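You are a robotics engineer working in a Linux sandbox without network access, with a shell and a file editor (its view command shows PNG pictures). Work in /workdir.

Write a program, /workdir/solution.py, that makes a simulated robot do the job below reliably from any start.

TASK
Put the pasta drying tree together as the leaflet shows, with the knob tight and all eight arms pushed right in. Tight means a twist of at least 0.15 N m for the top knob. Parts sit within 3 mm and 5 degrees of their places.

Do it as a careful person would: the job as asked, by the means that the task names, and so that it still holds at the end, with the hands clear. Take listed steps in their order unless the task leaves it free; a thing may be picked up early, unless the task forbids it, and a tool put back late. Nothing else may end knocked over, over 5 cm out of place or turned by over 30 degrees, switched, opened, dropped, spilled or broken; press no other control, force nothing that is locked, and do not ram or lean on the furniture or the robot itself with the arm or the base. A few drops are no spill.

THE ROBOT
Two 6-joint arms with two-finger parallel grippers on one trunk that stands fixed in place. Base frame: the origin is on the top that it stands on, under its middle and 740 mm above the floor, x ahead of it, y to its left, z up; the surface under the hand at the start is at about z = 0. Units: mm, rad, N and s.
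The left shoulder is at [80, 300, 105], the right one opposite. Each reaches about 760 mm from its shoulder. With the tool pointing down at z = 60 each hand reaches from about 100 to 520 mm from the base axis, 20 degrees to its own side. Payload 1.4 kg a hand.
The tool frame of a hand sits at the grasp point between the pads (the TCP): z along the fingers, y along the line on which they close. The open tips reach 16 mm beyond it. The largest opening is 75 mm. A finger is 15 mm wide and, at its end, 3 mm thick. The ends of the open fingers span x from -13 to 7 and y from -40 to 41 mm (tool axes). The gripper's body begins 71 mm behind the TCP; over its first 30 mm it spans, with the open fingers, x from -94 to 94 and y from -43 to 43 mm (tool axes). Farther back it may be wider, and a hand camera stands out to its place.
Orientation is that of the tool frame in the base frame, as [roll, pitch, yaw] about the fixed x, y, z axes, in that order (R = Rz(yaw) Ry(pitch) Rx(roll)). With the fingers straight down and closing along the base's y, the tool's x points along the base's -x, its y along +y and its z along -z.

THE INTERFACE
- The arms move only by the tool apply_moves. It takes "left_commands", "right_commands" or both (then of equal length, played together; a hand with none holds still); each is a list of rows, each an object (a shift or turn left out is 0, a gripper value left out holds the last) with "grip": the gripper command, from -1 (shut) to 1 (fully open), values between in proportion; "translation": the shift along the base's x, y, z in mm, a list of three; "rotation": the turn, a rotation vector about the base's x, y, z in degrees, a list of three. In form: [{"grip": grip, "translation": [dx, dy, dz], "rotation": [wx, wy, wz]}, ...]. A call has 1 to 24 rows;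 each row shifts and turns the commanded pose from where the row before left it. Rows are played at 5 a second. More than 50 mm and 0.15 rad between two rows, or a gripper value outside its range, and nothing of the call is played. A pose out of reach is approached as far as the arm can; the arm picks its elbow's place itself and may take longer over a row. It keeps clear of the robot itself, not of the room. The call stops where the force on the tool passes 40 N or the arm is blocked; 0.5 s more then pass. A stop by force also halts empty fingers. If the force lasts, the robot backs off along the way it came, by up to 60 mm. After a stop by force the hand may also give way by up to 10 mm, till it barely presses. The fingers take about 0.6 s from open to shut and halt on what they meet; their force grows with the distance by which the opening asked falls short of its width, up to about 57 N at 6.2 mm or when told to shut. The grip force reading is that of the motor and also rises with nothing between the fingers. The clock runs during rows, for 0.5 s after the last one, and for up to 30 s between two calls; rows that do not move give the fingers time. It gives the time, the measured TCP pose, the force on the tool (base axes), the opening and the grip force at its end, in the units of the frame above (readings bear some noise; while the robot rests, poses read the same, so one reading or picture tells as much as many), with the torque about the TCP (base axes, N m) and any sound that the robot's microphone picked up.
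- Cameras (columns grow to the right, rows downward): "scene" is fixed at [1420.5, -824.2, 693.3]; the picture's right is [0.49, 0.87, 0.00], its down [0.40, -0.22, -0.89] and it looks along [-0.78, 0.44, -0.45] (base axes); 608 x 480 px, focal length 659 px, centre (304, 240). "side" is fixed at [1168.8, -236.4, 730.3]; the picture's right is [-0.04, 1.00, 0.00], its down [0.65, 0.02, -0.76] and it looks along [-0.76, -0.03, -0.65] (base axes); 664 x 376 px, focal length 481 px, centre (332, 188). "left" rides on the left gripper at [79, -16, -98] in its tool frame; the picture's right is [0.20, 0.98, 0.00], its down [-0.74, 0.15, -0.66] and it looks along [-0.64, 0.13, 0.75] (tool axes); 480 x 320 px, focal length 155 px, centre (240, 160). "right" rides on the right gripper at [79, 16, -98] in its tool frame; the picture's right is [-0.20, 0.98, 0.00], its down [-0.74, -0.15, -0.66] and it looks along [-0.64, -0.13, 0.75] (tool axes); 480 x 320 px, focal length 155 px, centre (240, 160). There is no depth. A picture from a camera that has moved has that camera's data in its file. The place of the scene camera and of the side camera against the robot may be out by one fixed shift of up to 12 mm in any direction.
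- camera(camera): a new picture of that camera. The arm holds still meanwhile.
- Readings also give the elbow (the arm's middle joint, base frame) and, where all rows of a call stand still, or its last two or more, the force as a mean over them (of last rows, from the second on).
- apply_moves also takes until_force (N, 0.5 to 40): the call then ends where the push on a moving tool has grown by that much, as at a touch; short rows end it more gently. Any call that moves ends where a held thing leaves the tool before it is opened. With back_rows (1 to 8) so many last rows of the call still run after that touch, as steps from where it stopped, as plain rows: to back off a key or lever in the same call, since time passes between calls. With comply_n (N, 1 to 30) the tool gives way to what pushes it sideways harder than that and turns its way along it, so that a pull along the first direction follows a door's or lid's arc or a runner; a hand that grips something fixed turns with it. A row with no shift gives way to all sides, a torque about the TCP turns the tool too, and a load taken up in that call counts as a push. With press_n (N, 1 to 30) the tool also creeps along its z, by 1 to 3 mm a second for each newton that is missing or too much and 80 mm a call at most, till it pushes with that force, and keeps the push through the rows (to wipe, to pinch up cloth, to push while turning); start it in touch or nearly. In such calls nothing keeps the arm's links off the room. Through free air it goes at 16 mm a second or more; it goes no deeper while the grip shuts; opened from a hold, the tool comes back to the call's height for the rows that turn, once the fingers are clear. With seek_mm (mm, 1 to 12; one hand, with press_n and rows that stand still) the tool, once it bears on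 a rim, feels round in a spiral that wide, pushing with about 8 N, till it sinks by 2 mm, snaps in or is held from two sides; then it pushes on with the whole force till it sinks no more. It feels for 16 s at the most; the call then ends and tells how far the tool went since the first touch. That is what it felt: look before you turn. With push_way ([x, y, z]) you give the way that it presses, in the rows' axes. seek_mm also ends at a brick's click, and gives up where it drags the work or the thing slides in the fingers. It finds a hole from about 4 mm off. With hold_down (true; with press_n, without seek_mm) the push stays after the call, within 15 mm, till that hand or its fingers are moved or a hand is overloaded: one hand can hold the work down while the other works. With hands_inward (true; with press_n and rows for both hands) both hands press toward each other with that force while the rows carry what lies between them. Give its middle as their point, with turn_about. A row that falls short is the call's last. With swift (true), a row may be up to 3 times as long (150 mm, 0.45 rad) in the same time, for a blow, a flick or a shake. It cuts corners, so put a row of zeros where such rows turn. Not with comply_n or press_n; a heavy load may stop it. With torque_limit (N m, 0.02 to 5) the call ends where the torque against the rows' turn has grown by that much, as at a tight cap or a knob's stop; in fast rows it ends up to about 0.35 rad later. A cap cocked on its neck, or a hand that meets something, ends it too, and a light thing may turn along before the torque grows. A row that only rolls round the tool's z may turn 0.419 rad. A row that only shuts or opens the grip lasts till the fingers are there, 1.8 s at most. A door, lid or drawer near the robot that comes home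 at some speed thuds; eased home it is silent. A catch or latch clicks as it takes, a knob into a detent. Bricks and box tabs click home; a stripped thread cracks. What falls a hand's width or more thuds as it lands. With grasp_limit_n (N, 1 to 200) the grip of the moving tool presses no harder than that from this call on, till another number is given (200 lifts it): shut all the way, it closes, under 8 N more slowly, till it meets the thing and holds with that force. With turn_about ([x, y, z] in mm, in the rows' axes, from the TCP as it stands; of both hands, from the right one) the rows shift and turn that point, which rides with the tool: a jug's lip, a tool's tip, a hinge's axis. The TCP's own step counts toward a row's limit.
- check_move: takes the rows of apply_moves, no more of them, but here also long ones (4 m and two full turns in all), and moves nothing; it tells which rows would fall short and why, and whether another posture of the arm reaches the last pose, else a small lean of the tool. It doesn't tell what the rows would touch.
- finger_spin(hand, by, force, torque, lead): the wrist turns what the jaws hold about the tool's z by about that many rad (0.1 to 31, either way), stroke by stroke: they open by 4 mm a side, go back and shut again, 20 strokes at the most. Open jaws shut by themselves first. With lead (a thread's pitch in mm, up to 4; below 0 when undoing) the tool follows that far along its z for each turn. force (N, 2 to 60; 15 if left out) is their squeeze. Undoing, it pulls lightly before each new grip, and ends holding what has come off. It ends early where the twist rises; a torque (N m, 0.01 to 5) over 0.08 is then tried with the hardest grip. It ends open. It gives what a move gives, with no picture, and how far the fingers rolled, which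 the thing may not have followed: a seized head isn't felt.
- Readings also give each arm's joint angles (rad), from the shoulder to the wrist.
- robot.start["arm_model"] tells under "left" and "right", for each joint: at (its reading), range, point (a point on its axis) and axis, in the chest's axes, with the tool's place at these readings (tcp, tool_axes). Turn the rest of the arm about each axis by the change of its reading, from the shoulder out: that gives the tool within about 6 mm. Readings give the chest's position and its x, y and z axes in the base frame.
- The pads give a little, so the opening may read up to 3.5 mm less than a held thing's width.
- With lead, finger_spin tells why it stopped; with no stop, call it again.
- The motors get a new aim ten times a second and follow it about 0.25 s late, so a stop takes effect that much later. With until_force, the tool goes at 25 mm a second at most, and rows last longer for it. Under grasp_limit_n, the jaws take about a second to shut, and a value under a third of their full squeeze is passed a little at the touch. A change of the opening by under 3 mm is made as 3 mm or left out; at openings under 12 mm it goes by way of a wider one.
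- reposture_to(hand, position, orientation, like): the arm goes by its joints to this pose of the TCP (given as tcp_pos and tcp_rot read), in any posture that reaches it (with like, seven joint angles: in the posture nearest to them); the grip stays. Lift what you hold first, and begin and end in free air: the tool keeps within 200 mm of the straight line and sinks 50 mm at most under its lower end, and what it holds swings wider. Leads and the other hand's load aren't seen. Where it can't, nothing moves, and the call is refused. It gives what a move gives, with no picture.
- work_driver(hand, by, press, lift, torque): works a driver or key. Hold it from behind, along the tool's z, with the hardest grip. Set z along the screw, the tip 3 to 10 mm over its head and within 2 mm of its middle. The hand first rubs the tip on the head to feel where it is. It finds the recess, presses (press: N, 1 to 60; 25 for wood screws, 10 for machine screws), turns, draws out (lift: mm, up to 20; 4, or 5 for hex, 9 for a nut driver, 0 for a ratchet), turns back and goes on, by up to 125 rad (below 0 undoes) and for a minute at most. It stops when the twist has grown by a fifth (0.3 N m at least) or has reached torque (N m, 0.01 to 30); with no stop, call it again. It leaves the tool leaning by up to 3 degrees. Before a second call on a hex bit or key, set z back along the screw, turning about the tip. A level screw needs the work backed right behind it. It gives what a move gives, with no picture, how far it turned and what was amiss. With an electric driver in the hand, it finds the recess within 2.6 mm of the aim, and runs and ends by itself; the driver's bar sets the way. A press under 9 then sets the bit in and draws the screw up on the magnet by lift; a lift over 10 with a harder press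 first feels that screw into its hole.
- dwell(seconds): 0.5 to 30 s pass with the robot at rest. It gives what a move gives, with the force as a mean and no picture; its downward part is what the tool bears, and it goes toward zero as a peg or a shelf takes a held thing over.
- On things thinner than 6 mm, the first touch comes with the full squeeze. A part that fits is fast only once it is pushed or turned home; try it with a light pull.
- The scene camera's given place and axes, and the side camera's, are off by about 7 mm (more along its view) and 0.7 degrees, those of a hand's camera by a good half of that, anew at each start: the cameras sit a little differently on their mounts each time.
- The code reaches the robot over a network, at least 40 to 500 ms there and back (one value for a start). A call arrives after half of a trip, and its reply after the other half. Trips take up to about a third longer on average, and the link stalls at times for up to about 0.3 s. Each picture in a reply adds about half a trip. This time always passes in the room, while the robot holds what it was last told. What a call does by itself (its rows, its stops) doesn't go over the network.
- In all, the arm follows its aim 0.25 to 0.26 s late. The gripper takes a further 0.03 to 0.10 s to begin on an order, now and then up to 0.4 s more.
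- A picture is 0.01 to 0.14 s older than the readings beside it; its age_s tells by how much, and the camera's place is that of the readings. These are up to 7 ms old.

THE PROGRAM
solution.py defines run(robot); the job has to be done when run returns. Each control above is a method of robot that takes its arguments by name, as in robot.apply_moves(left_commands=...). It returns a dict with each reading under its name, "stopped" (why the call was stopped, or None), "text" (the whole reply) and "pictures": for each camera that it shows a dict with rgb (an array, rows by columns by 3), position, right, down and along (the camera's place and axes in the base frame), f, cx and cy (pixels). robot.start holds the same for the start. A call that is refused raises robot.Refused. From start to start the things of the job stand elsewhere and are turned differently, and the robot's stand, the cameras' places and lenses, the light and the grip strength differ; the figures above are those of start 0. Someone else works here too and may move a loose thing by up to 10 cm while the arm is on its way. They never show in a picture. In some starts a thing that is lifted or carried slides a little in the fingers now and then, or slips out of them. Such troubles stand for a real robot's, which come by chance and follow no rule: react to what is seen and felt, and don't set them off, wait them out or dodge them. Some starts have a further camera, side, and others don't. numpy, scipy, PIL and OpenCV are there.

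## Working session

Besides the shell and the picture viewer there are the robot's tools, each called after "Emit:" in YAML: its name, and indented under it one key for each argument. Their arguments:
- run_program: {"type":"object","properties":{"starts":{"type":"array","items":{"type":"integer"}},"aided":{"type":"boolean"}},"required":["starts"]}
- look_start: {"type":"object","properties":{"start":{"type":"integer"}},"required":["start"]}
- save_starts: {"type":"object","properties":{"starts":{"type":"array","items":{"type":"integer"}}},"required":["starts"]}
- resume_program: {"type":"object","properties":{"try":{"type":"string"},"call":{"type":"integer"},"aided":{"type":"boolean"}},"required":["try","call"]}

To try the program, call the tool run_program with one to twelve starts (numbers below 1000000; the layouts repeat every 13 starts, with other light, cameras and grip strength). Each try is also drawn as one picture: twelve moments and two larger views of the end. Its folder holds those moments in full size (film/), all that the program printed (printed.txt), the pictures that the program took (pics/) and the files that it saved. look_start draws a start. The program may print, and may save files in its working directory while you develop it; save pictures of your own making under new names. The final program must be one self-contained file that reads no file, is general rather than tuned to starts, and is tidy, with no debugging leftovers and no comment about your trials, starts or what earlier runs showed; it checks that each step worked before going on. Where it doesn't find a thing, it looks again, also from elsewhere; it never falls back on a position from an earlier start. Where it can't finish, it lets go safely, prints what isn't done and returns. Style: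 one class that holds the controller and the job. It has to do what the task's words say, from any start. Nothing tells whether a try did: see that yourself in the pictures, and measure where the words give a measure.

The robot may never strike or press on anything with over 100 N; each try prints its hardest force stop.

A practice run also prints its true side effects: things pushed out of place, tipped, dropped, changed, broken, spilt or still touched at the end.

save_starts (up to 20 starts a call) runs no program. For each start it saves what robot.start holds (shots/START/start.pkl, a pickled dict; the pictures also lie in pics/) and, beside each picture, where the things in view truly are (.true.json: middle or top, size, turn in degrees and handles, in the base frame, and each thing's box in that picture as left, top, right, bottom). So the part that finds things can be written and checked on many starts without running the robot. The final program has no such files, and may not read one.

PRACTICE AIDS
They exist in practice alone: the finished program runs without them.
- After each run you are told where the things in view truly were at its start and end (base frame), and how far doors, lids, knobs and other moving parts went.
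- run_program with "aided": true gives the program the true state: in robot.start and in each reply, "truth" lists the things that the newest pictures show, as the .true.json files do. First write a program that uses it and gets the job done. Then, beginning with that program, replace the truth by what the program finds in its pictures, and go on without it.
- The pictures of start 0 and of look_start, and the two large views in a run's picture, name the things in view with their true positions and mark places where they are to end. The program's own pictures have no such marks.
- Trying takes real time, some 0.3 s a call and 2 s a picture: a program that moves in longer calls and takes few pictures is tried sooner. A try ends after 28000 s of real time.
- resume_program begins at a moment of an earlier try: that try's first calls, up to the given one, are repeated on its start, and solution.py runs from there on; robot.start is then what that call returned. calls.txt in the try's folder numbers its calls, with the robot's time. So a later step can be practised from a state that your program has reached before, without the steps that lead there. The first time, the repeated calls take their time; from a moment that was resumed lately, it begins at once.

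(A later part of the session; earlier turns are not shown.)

Emit:
run_program:
  starts: [73,75,76,78,80,81,82,83,84,87]

```text
start 73: the program ran to its end; ended at 2089 s after 1030 calls; force stops 0; side effects: none; picture: runs/045_start73/film.png
truly, at the start (base frame, mm): lower cross foot middle [248.0, -430.0, 15.0], turned -5.0 degrees; upper cross foot middle [268.0, -98.0, 15.0], turned -128.0 degrees; pasta tree post middle [239.0, -550.0, 14.0], turned 90.0 degrees; pale hub middle [195.0, -791.0, 13.0], turned -20.0 degrees; drying arm middle [310.0, -722.0, 18.0], turned 84.0 degrees; drying arm middle [313.0, -691.0, 18.0], turned 84.0 degrees; drying arm middle [316.0, -659.0, 18.0], turned 84.0 degrees; drying arm middle [320.0, -627.0, 18.0], turned 84.0 degrees; dark hub middle [85.0, -714.0, 13.0], turned -92.0 degrees; drying arm middle [293.0, 43.0, 18.0], turned 93.0 degrees; drying arm middle [292.0, 75.0, 18.0], turned 93.0 degrees; drying arm middle [290.0, 107.0, 18.0], turned 93.0 degrees; drying arm middle [289.0, 139.0, 18.0], turned 93.0 degrees; spacer collar middle [210.0, -280.0, 15.0], turned -161.0 degrees; top knob middle [91.0, 145.0, 18.0], turned -81.0 degrees; dowel rest middle [291.0, 90.0, 8.0], turned -177.0 degrees
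truly, at the end (base frame, mm): lower cross foot middle [323.0, -166.0, 15.0], turned 42.0 degrees; upper cross foot middle [323.0, -166.0, 15.0], turned -48.0 degrees; pasta tree post middle [323.0, -166.0, 152.0], turned -48.0 degrees; pale hub middle [323.0, -166.0, 223.0], turned 132.0 degrees; drying arm middle [330.0, -69.0, 275.0], turned -180.0 degrees; drying arm middle [420.0, -171.0, 276.0], turned 84.0 degrees; drying arm middle [316.0, -262.0, 275.0], turned -9.0 degrees; drying arm middle [386.0, -239.0, 219.0], turned 27.0 degrees; dark hub middle [323.0, -166.0, 279.0], turned -3.0 degrees; drying arm middle [250.0, -230.0, 219.0], turned -51.0 degrees; drying arm middle [257.0, -94.0, 219.0], turned -123.0 degrees; drying arm middle [226.0, -161.0, 275.0], turned -106.0 degrees; drying arm middle [396.0, -101.0, 219.0], turned 136.0 degrees; spacer collar middle [323.0, -166.0, 251.0], turned 42.0 degrees; top knob middle [323.0, -166.0, 309.0], turned -168.0 degrees

start 75: the program ran to its end; ended at 2280 s after 991 calls; force stops 0; side effects: none; picture: runs/045_start75/film.png
truly, at the start (base frame, mm): lower cross foot middle [321.0, -165.0, 15.0], turned 42.0 degrees; upper cross foot middle [207.0, -52.0, 15.0], turned -111.0 degrees; pasta tree post middle [498.0, -334.0, 14.0], turned 129.0 degrees; pale hub middle [427.0, -262.0, 13.0], turned 176.0 degrees; drying arm middle [737.0, -423.0, 18.0], turned 149.0 degrees; drying arm middle [709.0, -407.0, 18.0], turned 149.0 degrees; drying arm middle [682.0, -390.0, 18.0], turned 149.0 degrees; drying arm middle [654.0, -374.0, 18.0], turned 149.0 degrees; dark hub middle [588.0, -515.0, 13.0], turned -64.0 degrees; drying arm middle [190.0, 103.0, 18.0],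 turned 138.0 degrees; drying arm middle [167.0, 125.0, 18.0], turned 138.0 degrees; drying arm middle [143.0, 146.0, 18.0], turned 138.0 degrees; drying arm middle [119.0, 168.0, 18.0], turned 138.0 degrees; spacer collar middle [99.0, -8.0, 15.0], turned -31.0 degrees; top knob middle [-51.0, 122.0, 18.0], turned -76.0 degrees; leaflet middle [358.0, -617.0, 133.0], turned 130.0 degrees
truly, at the end (base frame, mm): lower cross foot middle [299.0, -101.0, 15.0], turned 74.0 degrees; upper cross foot middle [299.0, -101.0, 15.0], turned 164.0 degrees; pasta tree post middle [299.0, -101.0, 152.0], turned -106.0 degrees; pale hub middle [299.0, -101.0, 223.0], turned -107.0 degrees; drying arm middle [345.0, -187.0, 275.0], turned -139.0 degrees; drying arm middle [252.0, -16.0, 275.0], turned -164.0 degrees; drying arm middle [391.0, -132.0, 219.0], turned -96.0 degrees; drying arm middle [327.0, -8.0, 219.0], turned 163.0 degrees; dark hub middle [299.0, -101.0, 279.0], turned 28.0 degrees; drying arm middle [271.0, -194.0, 219.0], turned 149.0 degrees; drying arm middle [206.0, -75.0, 219.0], turned -109.0 degrees; drying arm middle [385.0, -56.0, 275.0], turned 122.0 degrees; drying arm middle [212.0, -144.0, 275.0], turned -68.0 degrees; spacer collar middle [299.0, -102.0, 251.0], turned -137.0 degrees; top knob middle [299.0, -101.0, 309.0], turned 173.0 degrees; leaflet middle [358.0, -617.0, 133.0], turned 130.0 degrees

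start 76: the program ran to its end; ended at 3319 s after 1576 calls; force stops 0; side effects: tree foot on the floor; tree cross on the floor; tree post on the floor; tree hub1 on the floor; tree hub2 on the floor; tree arm5 on the floor; picture: runs/045_start76/film.png
truly, at the start (base frame, mm): lower cross foot middle [429.0, -132.0, 15.0], turned 138.0 degrees; upper cross foot middle [245.0, -229.0, 15.0], turned 36.0 degrees; pasta tree post middle [520.0, -358.0, 14.0], turned 127.0 degrees; pale hub middle [379.0, -335.0, 13.0], turned -47.0 degrees; drying arm middle [711.0, -489.0, 18.0], turned 117.0 degrees; drying arm middle [697.0, -460.0, 18.0], turned 117.0 degrees; drying arm middle [682.0, -432.0, 18.0], turned 117.0 degrees; drying arm middle [668.0, -403.0, 18.0], turned 117.0 degrees; dark hub middle [602.0, -642.0, 13.0], turned 57.0 degrees; drying arm middle [200.0, 62.0, 18.0], turned 116.0 degrees; drying arm middle [186.0, 91.0, 18.0], turned 116.0 degrees; drying arm middle [172.0, 119.0, 18.0], turned 116.0 degrees; drying arm middle [158.0, 148.0, 18.0], turned 116.0 degrees; spacer collar middle [128.0, -167.0, 15.0], turned 131.0 degrees; dowel rest middle [179.0, 104.0, 8.0], turned -154.0 degrees; dowel rest middle [690.0, -447.0, 8.0], turned -153.0 degrees
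truly, at the end (base frame, mm): drying arm middle [711.0, -489.0, 18.0], turned 117.0 degrees; drying arm middle [697.0, -460.0, 18.0], turned 117.0 degrees; drying arm middle [682.0, -432.0, 18.0], turned 117.0 degrees; drying arm middle [668.0, -403.0, 18.0], turned 117.0 degrees; dark hub middle [570.0, 466.0, -698.0], turned 67.0 degrees; drying arm middle [186.0, 92.0, 18.0], turned 116.0 degrees; drying arm middle [171.0, 120.0, 18.0], turned 116.0 degrees; drying arm middle [157.0, 149.0, 18.0], turned 116.0 degrees; top knob middle [544.0, 480.0, -696.0], turned 74.0 degrees; leaflet middle [360.0, -663.0, 133.0], turned 137.0 degrees

start 78: the program ran to its end; ended at 2435 s after 1075 calls; force stops 0; side effects: none; picture: runs/045_start78/film.png
truly, at the start (base frame, mm): lower cross foot middle [310.0, -325.0, 15.0], turned 78.0 degrees; upper cross foot middle [256.0, -39.0, 15.0], turned -86.0 degrees; pasta tree post middle [519.0, -335.0, 14.0], turned 142.0 degrees; pale hub middle [407.0, -185.0, 13.0], turned -136.0 degrees; drying arm middle [671.0, -428.0, 18.0], turned 138.0 degrees; drying arm middle [647.0, -406.0, 18.0], turned 138.0 degrees; drying arm middle [624.0, -384.0, 18.0], turned 138.0 degrees; drying arm middle [600.0, -363.0, 18.0], turned 138.0 degrees; dark hub middle [547.0, -530.0, 13.0], turned -1.0 degrees; drying arm middle [153.0, 82.0, 18.0], turned 144.0 degrees; drying arm middle [128.0, 101.0, 18.0], turned 144.0 degrees; drying arm middle [102.0, 120.0, 18.0], turned 144.0 degrees; drying arm middle [76.0, 139.0, 18.0], turned 144.0 degrees; spacer collar middle [185.0, -179.0, 15.0], turned -51.0 degrees; top knob middle [19.0, 167.0, 18.0], turned -118.0 degrees; leaflet middle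 [422.0, -653.0, 133.0], turned 134.0 degrees
truly, at the end (base frame, mm): lower cross foot middle [342.0, -27.0, 15.0], turned -91.0 degrees; upper cross foot middle [342.0, -27.0, 15.0], turned 178.0 degrees; pasta tree post middle [342.0, -27.0, 152.0], turned -91.0 degrees; pale hub middle [342.0, -27.0, 223.0], turned 179.0 degrees; drying arm middle [407.0, -100.0, 275.0], turned 28.0 degrees; drying arm middle [278.0, 46.0, 275.0], turned -137.0 degrees; drying arm middle [440.0, -33.0, 219.0], turned -96.0 degrees; drying arm middle [345.0, 71.0, 219.0], turned -179.0 degrees; dark hub middle [342.0, -27.0, 279.0], turned 132.0 degrees; drying arm middle [245.0, -23.0, 219.0], turned -96.0 degrees; drying arm middle [340.0, -124.0, 219.0], turned 174.0 degrees; drying arm middle [413.0, 39.0, 275.0], turned 147.0 degrees; drying arm middle [270.0, -91.0, 275.0], turned 127.0 degrees; spacer collar middle [343.0, -27.0, 251.0], turned -82.0 degrees; top knob middle [342.0, -27.0, 309.0], turned 161.0 degrees; leaflet middle [422.0, -653.0, 133.0], turned 134.0 degrees

start 80: the program ran to its end; ended at 4687 s after 2390 calls; force stops 0; side effects: none; picture: runs/045_start80/film.png
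truly, at the start (base frame, mm): lower cross foot middle [414.0, -303.0, 15.0], turned -148.0 degrees; upper cross foot middle [302.0, -120.0, 15.0], turned -38.0 degrees; pasta tree post middle [482.0, -373.0, 14.0], turned 130.0 degrees; pale hub middle [473.0, -527.0, 13.0], turned -131.0 degrees; drying arm middle [693.0, -433.0, 18.0], turned 148.0 degrees; drying arm middle [666.0, -416.0, 18.0], turned 148.0 degrees; drying arm middle [638.0, -399.0, 18.0], turned 148.0 degrees; drying arm middle [611.0, -382.0, 18.0], turned 148.0 degrees; dark hub middle [554.0, -598.0, 13.0], turned 165.0 degrees; drying arm middle [212.0, 57.0, 18.0], turned 149.0 degrees; drying arm middle [185.0, 74.0, 18.0], turned 149.0 degrees; drying arm middle [157.0, 90.0, 18.0], turned 149.0 degrees; drying arm middle [130.0, 107.0, 18.0], turned 149.0 degrees; spacer collar middle [144.0, -168.0, 15.0], turned 134.0 degrees; top knob middle [23.0, 139.0, 18.0], turned -42.0 degrees; dowel rest middle [653.0, -408.0, 8.0], turned -122.0 degrees
truly, at the end (base frame, mm): lower cross foot middle [400.0, -113.0, 15.0], turned 150.0 degrees; upper cross foot middle [400.0, -113.0, 15.0], turned 60.0 degrees; pasta tree post middle [400.0, -113.0, 152.0], turned -120.0 degrees; pale hub middle [400.0, -114.0, 223.0], turned -30.0 degrees; drying arm middle [374.0, -20.0, 276.0], turned 176.0 degrees; drying arm middle [425.0, -208.0, 276.0], turned -166.0 degrees; drying arm middle [483.0, -164.0, 219.0], turned -108.0 degrees; drying arm middle [316.0, -66.0, 219.0], turned 64.0 degrees; dark hub middle [400.0, -114.0, 279.0], turned -165.0 degrees; drying arm middle [452.0, -30.0, 219.0], turned 152.0 degrees; drying arm middle [353.0, -205.0, 215.0], turned 126.0 degrees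; drying arm middle [494.0, -89.0, 275.0], turned -61.0 degrees; drying arm middle [306.0, -139.0, 275.0], turned -77.0 degrees; spacer collar middle [400.0, -114.0, 251.0], turned 78.0 degrees; top knob middle [400.0, -113.0, 309.0], turned -127.0 degrees; leaflet middle [371.0, -711.0, 133.0], turned 145.0 degrees

start 81: the program ran to its end; ended at 2305 s after 1077 calls; force stops 0; side effects: none; picture: runs/045_start81/film.png
truly, at the start (base frame, mm): lower cross foot middle [392.0, -301.0, 15.0], turned 78.0 degrees; upper cross foot middle [130.0, -145.0, 15.0], turned 129.0 degrees; pasta tree post middle [532.0, -355.0, 14.0], turned 131.0 degrees; pale hub middle [550.0, -455.0, 13.0], turned 141.0 degrees; drying arm middle [703.0, -411.0, 18.0], turned 140.0 degrees; drying arm middle [679.0, -390.0, 18.0], turned 140.0 degrees; drying arm middle [655.0, -369.0, 18.0], turned 140.0 degrees; drying arm middle [630.0, -349.0, 18.0], turned 140.0 degrees; dark hub middle [502.0, -559.0, 13.0], turned 147.0 degrees; drying arm middle [228.0, 17.0, 18.0], turned 126.0 degrees; drying arm middle [209.0, 43.0, 18.0], turned 126.0 degrees; drying arm middle [191.0, 69.0, 18.0], turned 126.0 degrees; drying arm middle [172.0, 94.0, 18.0], turned 126.0 degrees; spacer collar middle [424.0, -38.0, 15.0], turned 12.0 degrees; top knob middle [69.0, 130.0, 18.0], turned 41.0 degrees; dowel rest middle [667.0, -380.0, 8.0], turned -130.0 degrees
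truly, at the end (base frame, mm): lower cross foot middle [431.0, -189.0, 15.0], turned -48.0 degrees; upper cross foot middle [431.0, -189.0, 15.0], turned 42.0 degrees; pasta tree post middle [431.0, -190.0, 152.0], turned -138.0 degrees; pale hub middle [431.0, -190.0, 223.0], turned -138.0 degrees; drying arm middle [506.0, -127.0, 219.0], turned 131.0 degrees; drying arm middle [365.0, -118.0, 219.0], turned 48.0 degrees; drying arm middle [496.0, -263.0, 219.0], turned -134.0 degrees; drying arm middle [528.0, -193.0, 275.0], turned 75.0 degrees; dark hub middle [431.0, -190.0, 279.0], turned 177.0 degrees; drying arm middle [359.0, -256.0, 219.0], turned 117.0 degrees; drying arm middle [429.0, -287.0, 275.0], turned -1.0 degrees; drying arm middle [436.0, -93.0, 275.0], turned 159.0 degrees; drying arm middle [334.0, -188.0, 275.0], turned -94.0 degrees; spacer collar middle [431.0, -190.0, 251.0], turned -11.0 degrees; top knob middle [431.0, -190.0, 309.0], turned -48.0 degrees; leaflet middle [318.0, -703.0, 133.0], turned 135.0 degrees

start 82: the program ran to its end; ended at 2337 s after 1023 calls; force stops 0; side effects: none; picture: runs/045_start82/film.png
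truly, at the start (base frame, mm): lower cross foot middle [258.0, -188.0, 15.0], turned 29.0 degrees; upper cross foot middle [237.0, -33.0, 15.0], turned -169.0 degrees; pasta tree post middle [213.0, -524.0, 14.0], turned 80.0 degrees; pale hub middle [210.0, -359.0, 13.0], turned -81.0 degrees; drying arm middle [286.0, -733.0, 18.0], turned 102.0 degrees; drying arm middle [280.0, -701.0, 18.0], turned 102.0 degrees; drying arm middle [273.0, -670.0, 18.0], turned 102.0 degrees; drying arm middle [266.0, -639.0, 18.0], turned 102.0 degrees; dark hub middle [138.0, -751.0, 13.0], turned -150.0 degrees; drying arm middle [276.0, 57.0, 18.0], turned 95.0 degrees; drying arm middle [273.0, 89.0, 18.0], turned 95.0 degrees; drying arm middle [270.0, 121.0, 18.0], turned 95.0 degrees; drying arm middle [267.0, 153.0, 18.0], turned 95.0 degrees; spacer collar middle [104.0, 97.0, 15.0], turned 165.0 degrees; top knob middle [311.0, 218.0, 18.0], turned 149.0 degrees; dowel rest middle [272.0, 104.0, 8.0], turned -175.0 degrees
truly, at the end (base frame, mm): lower cross foot middle [305.0, -118.0, 15.0], turned -1.0 degrees; upper cross foot middle [305.0, -118.0, 15.0], turned -91.0 degrees; pasta tree post middle [305.0, -119.0, 152.0], turned -1.0 degrees; pale hub middle [304.0, -119.0, 223.0], turned -2.0 degrees; drying arm middle [371.0, -189.0, 276.0], turned 37.0 degrees; drying arm middle [300.0, -216.0, 219.0], turned 173.0 degrees; drying arm middle [236.0, -49.0, 275.0], turned -131.0 degrees; drying arm middle [401.0, -124.0, 219.0], turned 83.0 degrees; dark hub middle [304.0, -118.0, 279.0], turned -47.0 degrees; drying arm middle [207.0, -118.0, 219.0], turned -92.0 degrees; drying arm middle [303.0, -21.0, 219.0], turned -165.0 degrees; drying arm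 middle [376.0, -53.0, 275.0], turned 134.0 degrees; drying arm middle [234.0, -186.0, 275.0], turned -48.0 degrees; spacer collar middle [304.0, -119.0, 251.0], turned 114.0 degrees; top knob middle [305.0, -119.0, 309.0], turned 178.0 degrees

start 83: the program ran to its end; ended at 2313 s after 948 calls; force stops 0; side effects: none; picture: runs/045_start83/film.png
truly, at the start (base frame, mm): lower cross foot middle [159.0, -134.0, 15.0], turned 69.0 degrees; upper cross foot middle [387.0, -218.0, 15.0], turned 129.0 degrees; pasta tree post middle [480.0, -370.0, 14.0], turned 138.0 degrees; pale hub middle [291.0, -331.0, 13.0], turned 162.0 degrees; drying arm middle [711.0, -409.0, 18.0], turned 155.0 degrees; drying arm middle [682.0, -396.0, 18.0], turned 155.0 degrees; drying arm middle [653.0, -382.0, 18.0], turned 155.0 degrees; drying arm middle [624.0, -369.0, 18.0], turned 155.0 degrees; dark hub middle [527.0, -455.0, 13.0], turned 129.0 degrees; drying arm middle [187.0, 98.0, 18.0], turned 160.0 degrees; drying arm middle [156.0, 109.0, 18.0], turned 160.0 degrees; drying arm middle [126.0, 120.0, 18.0], turned 160.0 degrees; drying arm middle [96.0, 131.0, 18.0], turned 160.0 degrees; spacer collar middle [259.0, -200.0, 15.0], turned -31.0 degrees; top knob middle [-44.0, 142.0, 18.0], turned 1.0 degrees; leaflet middle [283.0, -582.0, 133.0], turned 136.0 degrees
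truly, at the end (base frame, mm): lower cross foot middle [307.0, -70.0, 15.0], turned 13.0 degrees; upper cross foot middle [307.0, -70.0, 15.0], turned -77.0 degrees; pasta tree post middle [307.0, -70.0, 152.0], turned 13.0 degrees; pale hub middle [307.0, -70.0, 223.0], turned 13.0 degrees; drying arm middle [389.0, -122.0, 276.0], turned -123.0 degrees; drying arm middle [225.0, -17.0, 276.0], turned 61.0 degrees; drying arm middle [286.0, 25.0, 219.0], turned -167.0 degrees; drying arm middle [329.0, -164.0, 219.0], turned -168.0 degrees; dark hub middle [307.0, -70.0, 279.0], turned -122.0 degrees; drying arm middle [212.0, -90.0, 219.0], turned -81.0 degrees; drying arm middle [357.0, 14.0, 275.0], turned 163.0 degrees; drying arm middle [253.0, -151.0, 275.0], turned 142.0 degrees; drying arm middle [402.0, -48.0, 219.0], turned -75.0 degrees; spacer collar middle [308.0, -70.0, 251.0], turned -72.0 degrees; top knob middle [307.0, -70.0, 309.0], turned -134.0 degrees; leaflet middle [283.0, -582.0, 133.0], turned 136.0 degrees

start 84: the program ran to its end; ended at 2268 s after 1100 calls; force stops 0; side effects: none; picture: runs/045_start84/film.png
truly, at the start (base frame, mm): lower cross foot middle [330.0, -207.0, 15.0], turned 65.0 degrees; upper cross foot middle [175.0, -54.0, 15.0], turned 46.0 degrees; pasta tree post middle [540.0, -335.0, 14.0], turned 132.0 degrees; pale hub middle [426.0, -310.0, 13.0], turned 37.0 degrees; drying arm middle [698.0, -412.0, 18.0], turned 122.0 degrees; drying arm middle [681.0, -385.0, 18.0], turned 122.0 degrees; drying arm middle [664.0, -358.0, 18.0], turned 122.0 degrees; drying arm middle [647.0, -331.0, 18.0], turned 122.0 degrees; dark hub middle [476.0, -547.0, 13.0], turned 38.0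 degrees; drying arm middle [178.0, 42.0, 18.0], turned 129.0 degrees; drying arm middle [158.0, 66.0, 18.0], turned 129.0 degrees; drying arm middle [138.0, 91.0, 18.0], turned 129.0 degrees; drying arm middle [117.0, 116.0, 18.0], turned 129.0 degrees; spacer collar middle [38.0, 131.0, 15.0], turned 86.0 degrees; top knob middle [-146.0, 61.0, 18.0], turned -102.0 degrees; dowel rest middle [673.0, -372.0, 8.0], turned -148.0 degrees
truly, at the end (base frame, mm): lower cross foot middle [301.0, -101.0, 15.0], turned 72.0 degrees; upper cross foot middle [301.0, -101.0, 15.0], turned -18.0 degrees; pasta tree post middle [301.0, -101.0, 152.0], turned -108.0 degrees; pale hub middle [301.0, -101.0, 223.0], turned 72.0 degrees; drying arm middle [257.0, -14.0, 275.0], turned -153.0 degrees; drying arm middle [388.0, -57.0, 276.0], turned 111.0 degrees; drying arm middle [334.0, -10.0, 219.0], turned 162.0 degrees; drying arm middle [393.0, -133.0, 219.0], turned -96.0 degrees; dark hub middle [301.0, -101.0, 279.0], turned 117.0 degrees; drying arm middle [268.0, -193.0, 219.0], turned 146.0 degrees; drying arm middle [207.0, -75.0, 219.0], turned -110.0 degrees; drying arm middle [214.0, -144.0, 275.0], turned -68.0 degrees; drying arm middle [344.0, -188.0, 275.0], turned 24.0 degrees; spacer collar middle [301.0, -100.0, 251.0], turned 8.0 degrees; top knob middle [301.0, -101.0, 309.0], turned -33.0 degrees; leaflet middle [250.0, -625.0, 133.0], turned 134.0 degrees

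start 87: the program ran to its end; ended at 2012 s after 1007 calls; force stops 0; side effects: none; picture: runs/045_start87/film.png
truly, at the start (base frame, mm): lower cross foot middle [276.0, -209.0, 15.0], turned 128.0 degrees; upper cross foot middle [223.0, -43.0, 15.0], turned -177.0 degrees; pasta tree post middle [249.0, -535.0, 14.0], turned 93.0 degrees; pale hub middle [57.0, -655.0, 13.0], turned 137.0 degrees; drying arm middle [273.0, -705.0, 18.0], turned 106.0 degrees; drying arm middle [264.0, -674.0, 18.0], turned 106.0 degrees; drying arm middle [255.0, -643.0, 18.0], turned 106.0 degrees; drying arm middle [246.0, -613.0, 18.0], turned 106.0 degrees; dark hub middle [206.0, -441.0, 13.0], turned -51.0 degrees; drying arm middle [285.0, 33.0, 18.0], turned 71.0 degrees; drying arm middle [295.0, 64.0, 18.0], turned 71.0 degrees; drying arm middle [306.0, 94.0, 18.0], turned 71.0 degrees; drying arm middle [316.0, 124.0, 18.0], turned 71.0 degrees; spacer collar middle [75.0, 51.0, 15.0], turned 22.0 degrees; top knob middle [124.0, 190.0, 18.0], turned 4.0 degrees; dowel rest middle [300.0, 78.0, 8.0], turned 161.0 degrees
truly, at the end (base frame, mm): lower cross foot middle [289.0, -135.0, 15.0], turned -168.0 degrees; upper cross foot middle [289.0, -135.0, 15.0], turned 102.0 degrees; pasta tree post middle [289.0, -135.0, 152.0], turned -78.0 degrees; pale hub middle [289.0, -135.0, 223.0], turned -78.0 degrees; drying arm middle [370.0, -188.0, 276.0], turned 52.0 degrees; drying arm middle [207.0, -83.0, 275.0], turned 62.0 degrees; drying arm middle [267.0, -40.0, 219.0], turned -163.0 degrees; drying arm middle [307.0, -231.0, 219.0], turned 175.0 degrees; dark hub middle [289.0, -135.0, 279.0], turned 147.0 degrees; drying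 arm middle [385.0, -115.0, 219.0], turned 106.0 degrees; drying arm middle [194.0, -154.0, 219.0], turned -80.0 degrees; drying arm middle [344.0, -55.0, 275.0], turned 147.0 degrees; drying arm middle [238.0, -217.0, 275.0], turned -36.0 degrees; spacer collar middle [290.0, -135.0, 251.0], turned -119.0 degrees; top knob middle [289.0, -135.0, 309.0], turned 168.0 degrees; dowel rest middle [259.0, -658.0, 8.0], turned -165.0 degrees
```

```bash
cd /workdir; ./sm 045 2>&1 | cut -c1-260 | head -70
```

```text
=== 045_start73 END wall 3340 robot 3034 cpu 169
fit the upper foot 1 :: [54 #23 t=125] event scene found upper foot 0.98 True [ 208.26 -173.11 15. ]
fit the upper foot 1 :: [55 #24 t=125] FAILURE the upper foot doesn't show
=== 045_start75 END wall 3662 robot 2963 cpu 562
fit the pale hub 1 :: [130 #47 t=279] FAILURE there is no free way for the right arm
fit the knob 1 :: | 266 apply_moves None ["right hand out of reach, approached as far as the arm can: row 3 (row 3: the arm would meet the robot's body; short by 4.0 mm a
fit the knob 1 :: [266 #92 t=538] FAILURE a move of the right arm was hindered
fit the knob 2 :: | 280 check_move None ["right hand would fall short: row 4 (row 4: the arm would meet the robot's body; short by 4.0 mm and 0.017 rad; no clear posture 
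push in arm 7 1 :: [791 #241 t=1719] FAILURE the dowel has moved
push in arm 8 1 :: [871 #271 t=1948] FAILURE the dowel has moved
push in arm 8 2 :: [886 #277 t=2005] FAILURE the dowel has moved
push in arm 8 3 :: [901 #283 t=2058] FAILURE the dowel has moved
push in arm 8 4 :: [916 #289 t=2111] FAILURE the dowel has moved
=== 045_start76 END wall 5659 robot 5161 cpu 372
fit the knob 1 :: [343 #113 t=746] FAILURE there is no free way for the left arm
push in arm 1 1 :: [749 #220 t=1674] FAILURE an arm doesn't go right in
push in arm 1 2 :: [970 #315 t=2107] FAILURE an arm doesn't go right in
push in arm 1 3 :: [1113 #384 t=2419] FAILURE an arm doesn't go right in
push in arm 1 4 :: | 1116 apply_moves stopped in row 19 (left hand): the held thing left the tool; the commanded pose is now the measured one ['heard: thud, thud, thud', 
push in arm 1 4 :: [1200 #439 t=2601] FAILURE the lower foot isn't to be found
push in arm 1 5 :: [1296 #500 t=2790] FAILURE the lower foot isn't to be found
push in arm 1 6 :: [1385 #559 t=2952] FAILURE the lower foot isn't to be found
push in arm 1 7 :: [1477 #620 t=3129] FAILURE the lower foot isn't to be found
push in arm 1 8 :: [1568 #679 t=3300] FAILURE the lower foot isn't to be found
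push in arm 1 8 :: Not done: push in arm 1, push in arm 2, push in arm 3, push in arm 4, push in arm 5, push in arm 6, push in arm 7, push in arm 8, check the arms. At th
=== 045_start78 END wall 3803 robot 3452 cpu 216
push in arm 4 1 :: | 683 apply_moves stopped in row 7 (right hand): the held thing left the tool; the commanded pose is now the measured one ['stopped in row 7 (right han
push in arm 4 1 :: [683 #198 t=1663] FAILURE the dowel slipped out of the fingers
push in arm 4 2 :: | 715 apply_moves stopped in row 8 (right hand): the held thing left the tool; the commanded pose is now the measured one ['stopped in row 8 (right han
push in arm 4 2 :: [715 #213 t=1739] FAILURE the dowel slipped out of the fingers
=== 045_start80 END wall 9929 robot 9468 cpu 324
fit the upper foot 1 :: [54 #23 t=130] event scene found upper foot 0.97 True [ 233.42 -158.62 15. ]
fit the upper foot 1 :: [55 #24 t=130] FAILURE the upper foot doesn't show
push in arm 3 1 :: [1020 #282 t=2124] FAILURE an arm doesn't go right in
push in arm 3 2 :: [1277 #367 t=2519] FAILURE an arm doesn't go right in
push in arm 3 3 :: [1461 #454 t=2902] FAILURE an arm doesn't go right in
push in arm 3 4 :: [1658 #541 t=3300] FAILURE an arm doesn't go right in
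push in arm 3 5 :: [1842 #630 t=3698] FAILURE an arm doesn't go right in
push in arm 3 6 :: [1847 #631 t=3713] event scene found rack 0.75 True [ 654.73 -403.35 12.04]
=== 045_start81 END wall 3918 robot 3492 cpu 290
=== 045_start82 END wall 3624 robot 3285 cpu 205
=== 045_start83 END wall 3547 robot 3197 cpu 217
fit the upper foot 1 :: [54 #23 t=142] event scene found upper foot 0.99 True [ 347.6 -220.37 15. ]
fit the upper foot 1 :: [55 #24 t=142] FAILURE the upper foot doesn't show
=== 045_start84 END wall 3426 robot 2958 cpu 340
lay the lower foot 1 :: [74 #33 t=162] FAILURE the knob isn't to be found
lay the lower foot 2 :: [123 #55 t=250] FAILURE the knob isn't to be found
lay the lower foot 3 :: [174 #77 t=357] FAILURE the knob isn't to be found
lay the lower foot 4 :: [188 #86 t=377] event right found knob 0.99 False [-145.99 70.44 17.5 ]
=== 045_start87 END wall 3358 robot 3044 cpu 182
```

View /workdir/runs/045_start76/film.png

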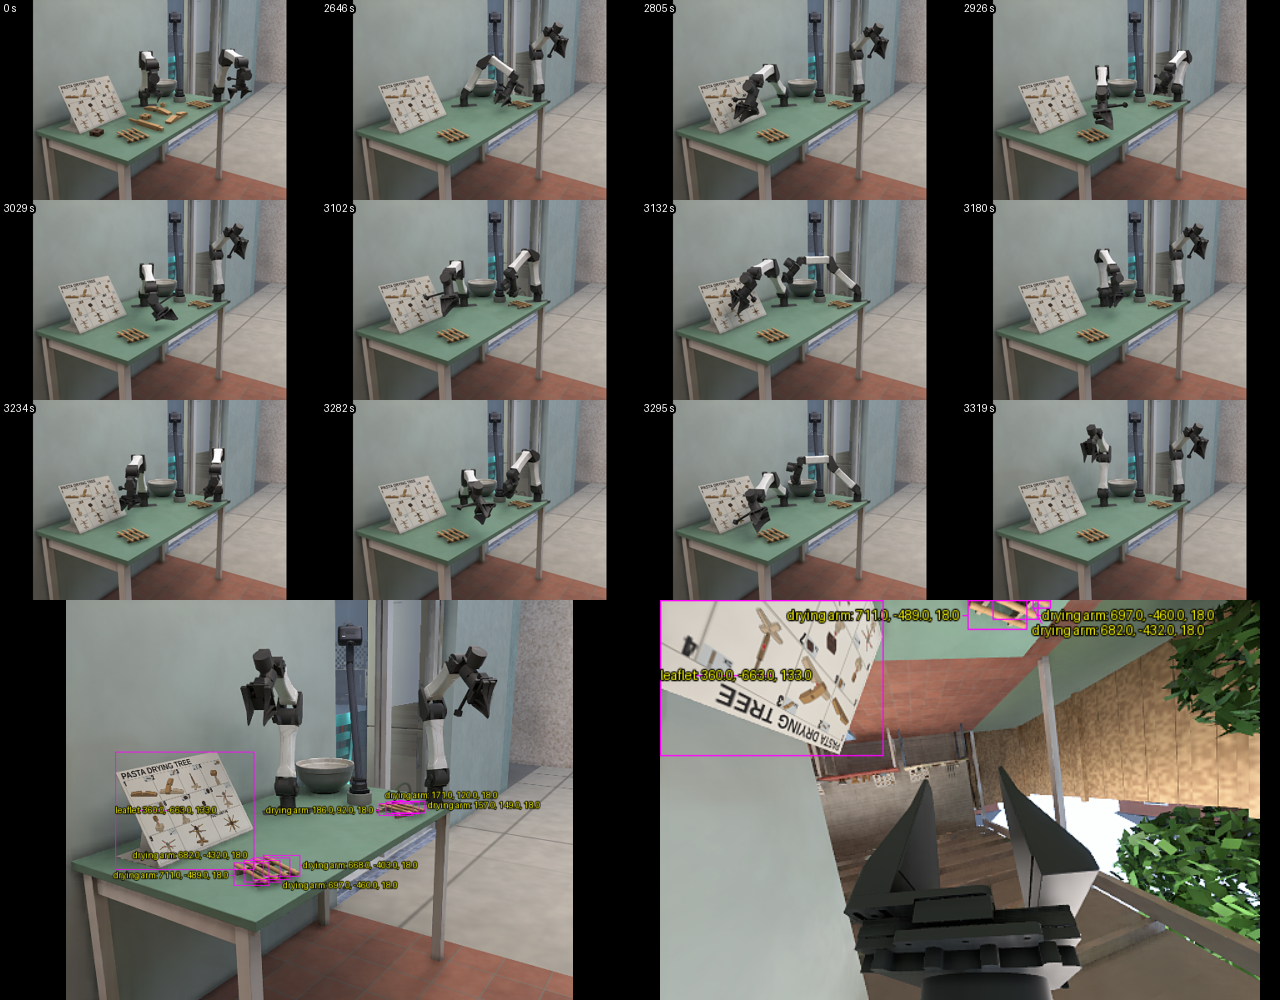

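```bash
cd /workdir && ./st 045_start76 'push in arm 1 1' | cut -c1-220 | head -90
```

```text
[558 #153] STEP push in arm 1 1
[558 #153] PAIR ('pale hub', 1) 3 4.7 [11. 7. 13. 10. 27. 8. 12. 10.]
[558 #153] FETCH dowel direct 4.7 left detour inf None
[558 #153] TAKE left dowel [ -0. 3.76 1.37 83.74 83.74 -58.64] [-81.9 13.98 119.28 53.38 -18.86 70.07]
[563 #155] hover [-0.79 -9.41 3.6 -0.12 -0.8 0.35] [0.35 1.92 0.99 1.62 0.3 0.29]
[566 #156] at grasp [ 1.26 -0.18 -1.53 0.26 0.16 -0.4 ]
[569 #157] event left nudged rack (0.39, 924) (0.75, 930) [-9.4 -3.96 0.08 0. 0.03 0.07]
[569 #157] lifted 11.1 [ 1.5 -0.08 -1.58 0.04 0.29 -0.08] [0.27 1.24 0.83 1.36 0.29 0.53]
[575 #160] PLANT left ('pale hub', 1) ['left', 'right'] [ 3.84 -1.19 -24.98] [-65.76 -23.1 156.03 -42.67 22.64 90.5 ]
[582 #162] centred 0.5
[586 #164] pushed [ 0.13 -0.03 5.01] 
[586 #164] given -0.5
[592 #166] pushed [ 0.04 -0.07 5.36] 
[592 #166] given 5.8
[598 #168] pushed [0.33 0.15 5.45] 
[598 #168] given 9.6
[604 #170] pushed [ 0.22 -0.03 5.45] 
[604 #170] given 12.6
[610 #172] pushed [0.42 0.37 5.6 ] 
[610 #172] given 13.8
[616 #174] pushed [ 0.2 -0.04 5.68] 
[616 #174] given 17.2
[622 #176] pushed [ 0.41 -0.22 5.67] 
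[622 #176] given 19.3
[628 #178] pushed [ 0.46 -0.28 5.75] 
[628 #178] given 20.8
[632 #180] pushed [-0.67 -1.59 5.08] 
[635 #181] event left nudged dark hub (0.08, 214) (0.99, 153) [-8.29 -6.13 -0.24 1.54 -1.46 0.52]
[636 #182] centred 2.8
[644 #184] event right nudged dark hub (0.53, 258) (0.92, 247) [-1.74 -1.13 -0.04 0.21 -0.46 0.74]
[644 #184] event right nudged collar (0.3, 99) (0.99, 99) [-0.78 0.69 -0.02 0.18 -0.32 0.2 ]
[644 #184] centred 0.2
[648 #186] pushed [0.33 0.34 6.46] 
[648 #186] given -1.5
[654 #188] pushed [0.37 0.34 6.31] 
[654 #188] given 5.5
[660 #190] pushed [0.31 0.01 6.56] 
[660 #190] given 10.1
[666 #192] pushed [ 0.19 -0.6 6.45] 
[666 #192] given 13.5
[672 #194] pushed [ 0.09 -0.67 6.48] 
[672 #194] given 16.7
[678 #196] pushed [-0.07 -0.83 6.45] 
[678 #196] given 18.6
[684 #198] pushed [-0.01 -0.4 6.45] 
[684 #198] given 20.9
[688 #200] pushed [-0.04 -0.89 -2.32] 
[696 #202] centred 2.4
[704 #204] centred 0.4
[708 #206] pushed [ 0.12 -0.2 5.65] 
[708 #206] given 0.5
[714 #208] pushed [ 0.13 -0.19 8.3 ] 
[714 #208] given 4.5
[720 #210] pushed [ 0.21 -0.09 8.37] 
[720 #210] given 9.8
[726 #212] pushed [ 0.25 -0.15 8.57] 
[726 #212] given 12.3
[732 #214] pushed [ 0.13 -0.64 8.57] 
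[732 #214] given 14.4
[738 #216] pushed [-0.11 -0.87 8.51] 
[738 #216] given 17.5
[744 #218] pushed [ 0.02 -0.79 8.63] 
[744 #218] given 20.3
[748 #220] event right nudged dark hub (0.35, 272) (0.92, 233) [22.61 13.18 -1.21 -2.37 3.63 3.82]
[748 #220] event right nudged collar (0.43, 187) (0.82, 133) [ 0.32 -3.07 0.02 0.49 0.58 -0.06]
[748 #220] pushed [-1.4 -2.82 8.23] 
[749 #220] FAILURE an arm doesn't go right in
```

```bash
cd /workdir && ./st 045_start80 'push in arm 3 1' | cut -c1-220 | head -90; sed -n 38,86p src/dev.py | grep -n "truth_in" | cut -c1-400
```

```text
[752 #195] STEP push in arm 3 1
[752 #195] PAIR ('pale hub', 1) 7 4.5 [ 4. 11. 8. 4. 5. 8.]
[752 #195] FETCH dowel direct 4.5 right detour inf None
[752 #195] TAKE right dowel [ 1.95 7.26 -2.74 45.46 -59.24 64.92] [-17.95 46.07 70.66 43.98 -16.12 103.4 ]
[757 #197] hover [-1.36 3.97 3.02 0.07 0.13 -0.18] [0.52 1.94 0.86 1.39 0.41 0.25]
[760 #198] event right nudged rack (0.48, 1251) (0.75, 1103) [-0.67 9.4 -0.01 0. -0.01 0.01]
[760 #198] at grasp [-10.95 1.69 -0.47 0.01 -0.52 0.3 ]
[765 #199] lifted 11.5 [-1.69 -0.32 -0.26 0.17 -1.93 -0.23] [0.31 1.25 0.79 1.28 0.31 0.53]
[775 #202] PLANT right ('pale hub', 1) ['right', 'left'] [ 3.93 8.46 -30.2 ] [ 67.94 -14.81 113.98 38.78 27.13 -83.42]
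[782 #203] event right nudged pale hub (0.33, 143) (0.81, 115) [ 1.98 -5.32 -0.09 1.11 0.3 -0.44]
[782 #203] event right nudged dowel (0.54, 113) (0.92, 109) [-0.33 2.03 -2.29 -1.38 -0.23 -0.02]
[783 #204] centred 0.5
[787 #206] pushed [-0.28 0.56 -0.65] 
[787 #206] given 2.2
[793 #208] pushed [0.27 0.3 0.28] 
[793 #208] given 3.3
[799 #210] pushed [ 0.55 -0.4 0.63] 
[799 #210] given 6.0
[805 #212] pushed [ 0.3 -0.15 0.89] 
[805 #212] given 10.7
[811 #214] pushed [0.23 0.18 1.06] 
[811 #214] given 12.3
[817 #216] pushed [0.45 0.02 1.02] 
[817 #216] given 11.7
[823 #218] pushed [0.15 0.54 1.37] 
[823 #218] given 12.0
[829 #220] pushed [0.35 0.27 1.29] 
[829 #220] given 12.8
[835 #222] pushed [0.29 0.73 1.43] 
[835 #222] given 13.0
[841 #224] pushed [0.22 0.74 1.29] 
[841 #224] given 12.9
[847 #226] pushed [0.13 0.72 1.35] 
[847 #226] given 12.7
[854 #227] event right nudged pale hub (0.46, 133) (0.85, 129) [-0.52 0.36 -0. -0.22 -0.22 0.31]
[855 #228] pushed [ 1.29 0.52 -8.86] 
[865 #230] centred 1.3
[869 #232] centred 0.5
[873 #234] pushed [0.14 0.36 1.71] 
[873 #234] given 3.5
[879 #236] pushed [0.2 0.6 1.57] 
[879 #236] given 7.2
[885 #238] pushed [0.09 0.53 1.58] 
[885 #238] given 9.6
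[891 #240] pushed [ 0.17 -0.41 1.74] 
[891 #240] given 10.9
[897 #242] pushed [0.15 0.04 1.63] 
[897 #242] given 11.5
[903 #244] pushed [ 0.15 -0.01 1.61] 
[903 #244] given 11.6
[909 #246] pushed [0.05 0.23 1.69] 
[909 #246] given 11.1
[915 #248] pushed [ 0.04 -0.05 1.61] 
[915 #248] given 11.9
[921 #250] pushed [0.12 0.57 1.61] 
[921 #250] given 12.5
[927 #252] pushed [0.04 0.47 1.61] 
[927 #252] given 12.2
[933 #254] pushed [0.1 0.51 1.58] 
[933 #254] given 12.9
[941 #256] pushed [ 1.24 0.32 -6.65] 
[947 #258] centred 0.7
[951 #260] pushed [-0.14 0.85 2.21] 
[951 #260] given 1.5
[957 #262] pushed [0.23 0.76 2.19] 
[957 #262] given 7.1
[963 #264] pushed [0.02 0.12 2.07] 
[963 #264] given 9.7
[969 #266] pushed [-0. -0.45 2.68] 
[969 #266] given 10.2
[975 #268] pushed [0.12 0.08 2.68] 
[975 #268] given 11.0
[981 #270] pushed [0.18 0.35 2.61] 
[981 #270] given 11.6
[987 #272] pushed [0.17 0.17 2.74] 
[987 #272] given 11.8
[993 #274] pushed [0.15 0.26 2.74] 
[993 #274] given 11.9
[999 #276] pushed [0.08 0.27 2.75] 
[999 #276] given 11.7
[1005 #278] pushed [0.07 0.54 2.76] 
[1005 #278] given 12.2
[1011 #280] pushed [0.17 0.05 2.89] 
[1011 #280] given 12.6
[1019 #282] pushed [ 1.32 0.39 -7.65] 
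[1020 #282] FAILURE an arm doesn't go right in
33:    def truth_in(self, hub, socket):
```

```bash
cd /workdir && cat tmp/sh.py | head -30; K=2 C=2 ./py tmp/sh.py 045_start76 160 161 162 163 && cp tmp/m.png tmp/m76a.png; ./st 045_start76 'push in arm 1 2' | cut -c1-220 | grep -v "given" | head -70
```

```text
# sh.py RUN shot... : montage with model overlay (red = seen, blue = not)
exec(open('/workdir/tools_dev.py').read())
d=pickle.load(open(f'/workdir/runs/{sys.argv[1]}/log.pkl','rb'))
W=World(d['start'],np.random.default_rng(0)); SH={b.name:b.shape for b in W.bodies if b.shape}
import os; K=float(os.environ.get('K',1.3)); ims=[]
for i in map(int,sys.argv[2:]):
    s=d['shots'][i-1]; im=cv2.resize(cv2.imdecode(s['rgb'],1),None,fx=K,fy=K,interpolation=cv2.INTER_CUBIC)
    txt=[]
    for name,T,seen,fit in s.get('parts',()):
        sh=SH[name]
        if not len(sh.edges) or os.environ.get('RAW'): continue
        X=inv(s['camera'])@T; eye=inv(X)[:3,3]; P=sh.contours(eye)[0]; P=P[~sh.hides(eye,P)][::2]; c=apply(X,P); c=c[c[:,2]>20]
        for u in (np.array([s['cx'],s['cy']])+s['f']*c[:,:2]/c[:,2:])*K:
            if abs(u).max()<3000: cv2.circle(im,tuple(int(x) for x in u),0,(0,0,255) if seen else (255,0,0),-1)
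        if fit and name!='dowel': txt.append('%s%s'%(name,fit))
    print(i,s['cam'],'call',s['n'],*txt)
    cv2.putText(im,'%d %s'%(i,s['cam']),(4,16),0,.55,(0,255,255),2); ims.append(im)
h=max(i.shape[0] for i in ims); w=max(i.shape[1] for i in ims); ims=[np.pad(i,((0,h-i.shape[0]),(0,w-i.shape[1]),(0,0))) for i in ims]
n=min(len(ims),int(os.environ.get('C',2))); ims+=[0*ims[0]]*(-len(ims)%n)
cv2.imwrite('/workdir/tmp/m.png',np.vstack([np.hstack(ims[i:i+n]) for i in range(0,len(ims),n)]))
160 right call 575 lower foot(np.float64(0.98), 277) upper foot(np.float64(0.84), 186) post(np.float64(0.86), 179) pale hub(np.float64(0.89), 396) collar(np.float64(0.92), 144) dark hub(np.float64(0.88), 259)
161 left call 581 upper foot(np.float64(0.78), 33) pale hub(np.float64(0.88), 90) collar(np.float64(0.91), 52) dark hub(np.float64(0.77), 228) knob(np.float64(0.84), 66)
162 right call 582 lower foot(np.float64(0.96), 285) upper foot(np.float64(0.92), 177) post(np.float64(0.95), 206) pale hub(np.float64(0.9), 373) collar(np.float64(0.8), 141) dark hub(np.float64(0.86), 272)
163 left call 585 upper foot(np.float64(0.86), 96) post(np.float64(1.0), 54) pale hub(np.float64(0.94), 174) collar(np.float64(1.0), 72) dark hub(np.float64(0.88), 272) knob(np.float64(0.77), 85)
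[749 #220] STEP push in arm 1 2
[763 #227] PLANT left ('pale hub', 0) ['left', 'right'] [ 2.98 0.16 -30.24] [-51.28 -16.04 151.94 -46.37 -28.29 -89.3 ]
[770 #229] centred 2.3
[773 #231] centred 1.4
[778 #233] centred 0.9
[781 #235] pushed [ 0.26 -0.25 4.72] 
[785 #237] pushed [ 0.46 -0.53 7.79] 
[789 #239] pushed [ 0.24 -0.25 7.77] 
[793 #241] pushed [ 0.33 -0.46 7.74] 
[797 #243] pushed [ 0.27 -0.12 7.73] 
[801 #245] pushed [ 0.23 -0.16 7.65] 
[806 #247] pushed [0.26 0.02 7.57] 
[810 #249] pushed [ 0.25 -0.11 7.6 ] 
[814 #251] pushed [0.32 0.09 7.64] 
[819 #253] pushed [0.25 0.01 7.66] 
[822 #255] pushed [-0.52 0.44 7.11] 
[828 #257] event right nudged dark hub (0.27, 402) (0.92, 426) [-4.54 4.58 -0.1 -0.84 -1.34 0.25]
[828 #257] event right nudged knob (0.26, 227) (0.85, 240) [ 0.43 -0.24 0.06 -0.83 0.53 -0.1 ]
[828 #257] centred 2.1
[832 #259] centred 4.0
[836 #261] centred 1.0
[839 #263] pushed [-0.18 0.08 5.56] 
[842 #264] event left nudged lower foot (0.55, 121) (0.85, 161) [ 0.51 -3.95 -0. 0. -0. 1.14]
[843 #265] pushed [-0.18 -0.12 7.02] 
[847 #267] pushed [-0.13 0.03 8.5 ] 
[852 #269] pushed [ 0.06 -0.27 8.66] 
[857 #271] pushed [-0.29 0.22 8.63] 
[862 #273] pushed [-0.33 -0.13 8.76] 
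[868 #275] pushed [-0.21 0.11 8.72] 
[874 #277] pushed [-0.41 0.02 8.81] 
[880 #279] pushed [-0.37 0.16 8.86] 
[886 #281] pushed [-0.36 0.31 8.9 ] 
[891 #283] pushed [-0.45 0.47 8.87] 
[893 #284] event left nudged post (0.12, 101) (0.76, 297) [ 0.3 -0.09 -0.01 0.73 3.27 0.33]
[894 #285] event right nudged pale hub (0.59, 128) (0.78, 120) [ 7.83 6.19 -0.09 -1.03 1.41 0.85]
[894 #285] pushed [-2.21 -7.05 15.81] 
[898 #287] event right nudged dark hub (0.4, 419) (0.85, 361) [-17.8 2.3 -0.68 -0.8 -3.78 0.52]
[898 #287] event right nudged knob (0.26, 227) (0.8, 212) [ 0.12 -0.4 0.02 -0.81 0.47 -0.14]
[898 #287] centred 6.8
[903 #289] centred 4.5
[907 #291] centred 0.9
[910 #293] pushed [0.01 0.5 5.22] 
[914 #295] pushed [-0.12 -0.02 9.32] 
[918 #297] pushed [ 0.14 -0.2 9.31] 
[924 #299] pushed [ 0.04 -0.24 9.52] 
[930 #301] pushed [-0.2 -0.47 9.66] 
[936 #303] pushed [ 0.02 -0.25 9.83] 
[942 #305] pushed [ 0.07 -0.01 9.91] 
[948 #307] pushed [0.03 0.08 9.91] 
[954 #309] pushed [-0. 0.1 10.01] 
[959 #311] pushed [-0.06 0.36 10.02] 
[965 #313] pushed [0.09 0.49 9.96] 
[969 #315] event right nudged knob (0.19, 165) (0.77, 214) [ 8.08 7.39 -0.01 -1.6 1.25 -0.06]
[969 #315] pushed [-2.76 -0.67 8.88] 
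[970 #315] FAILURE an arm doesn't go right in
```

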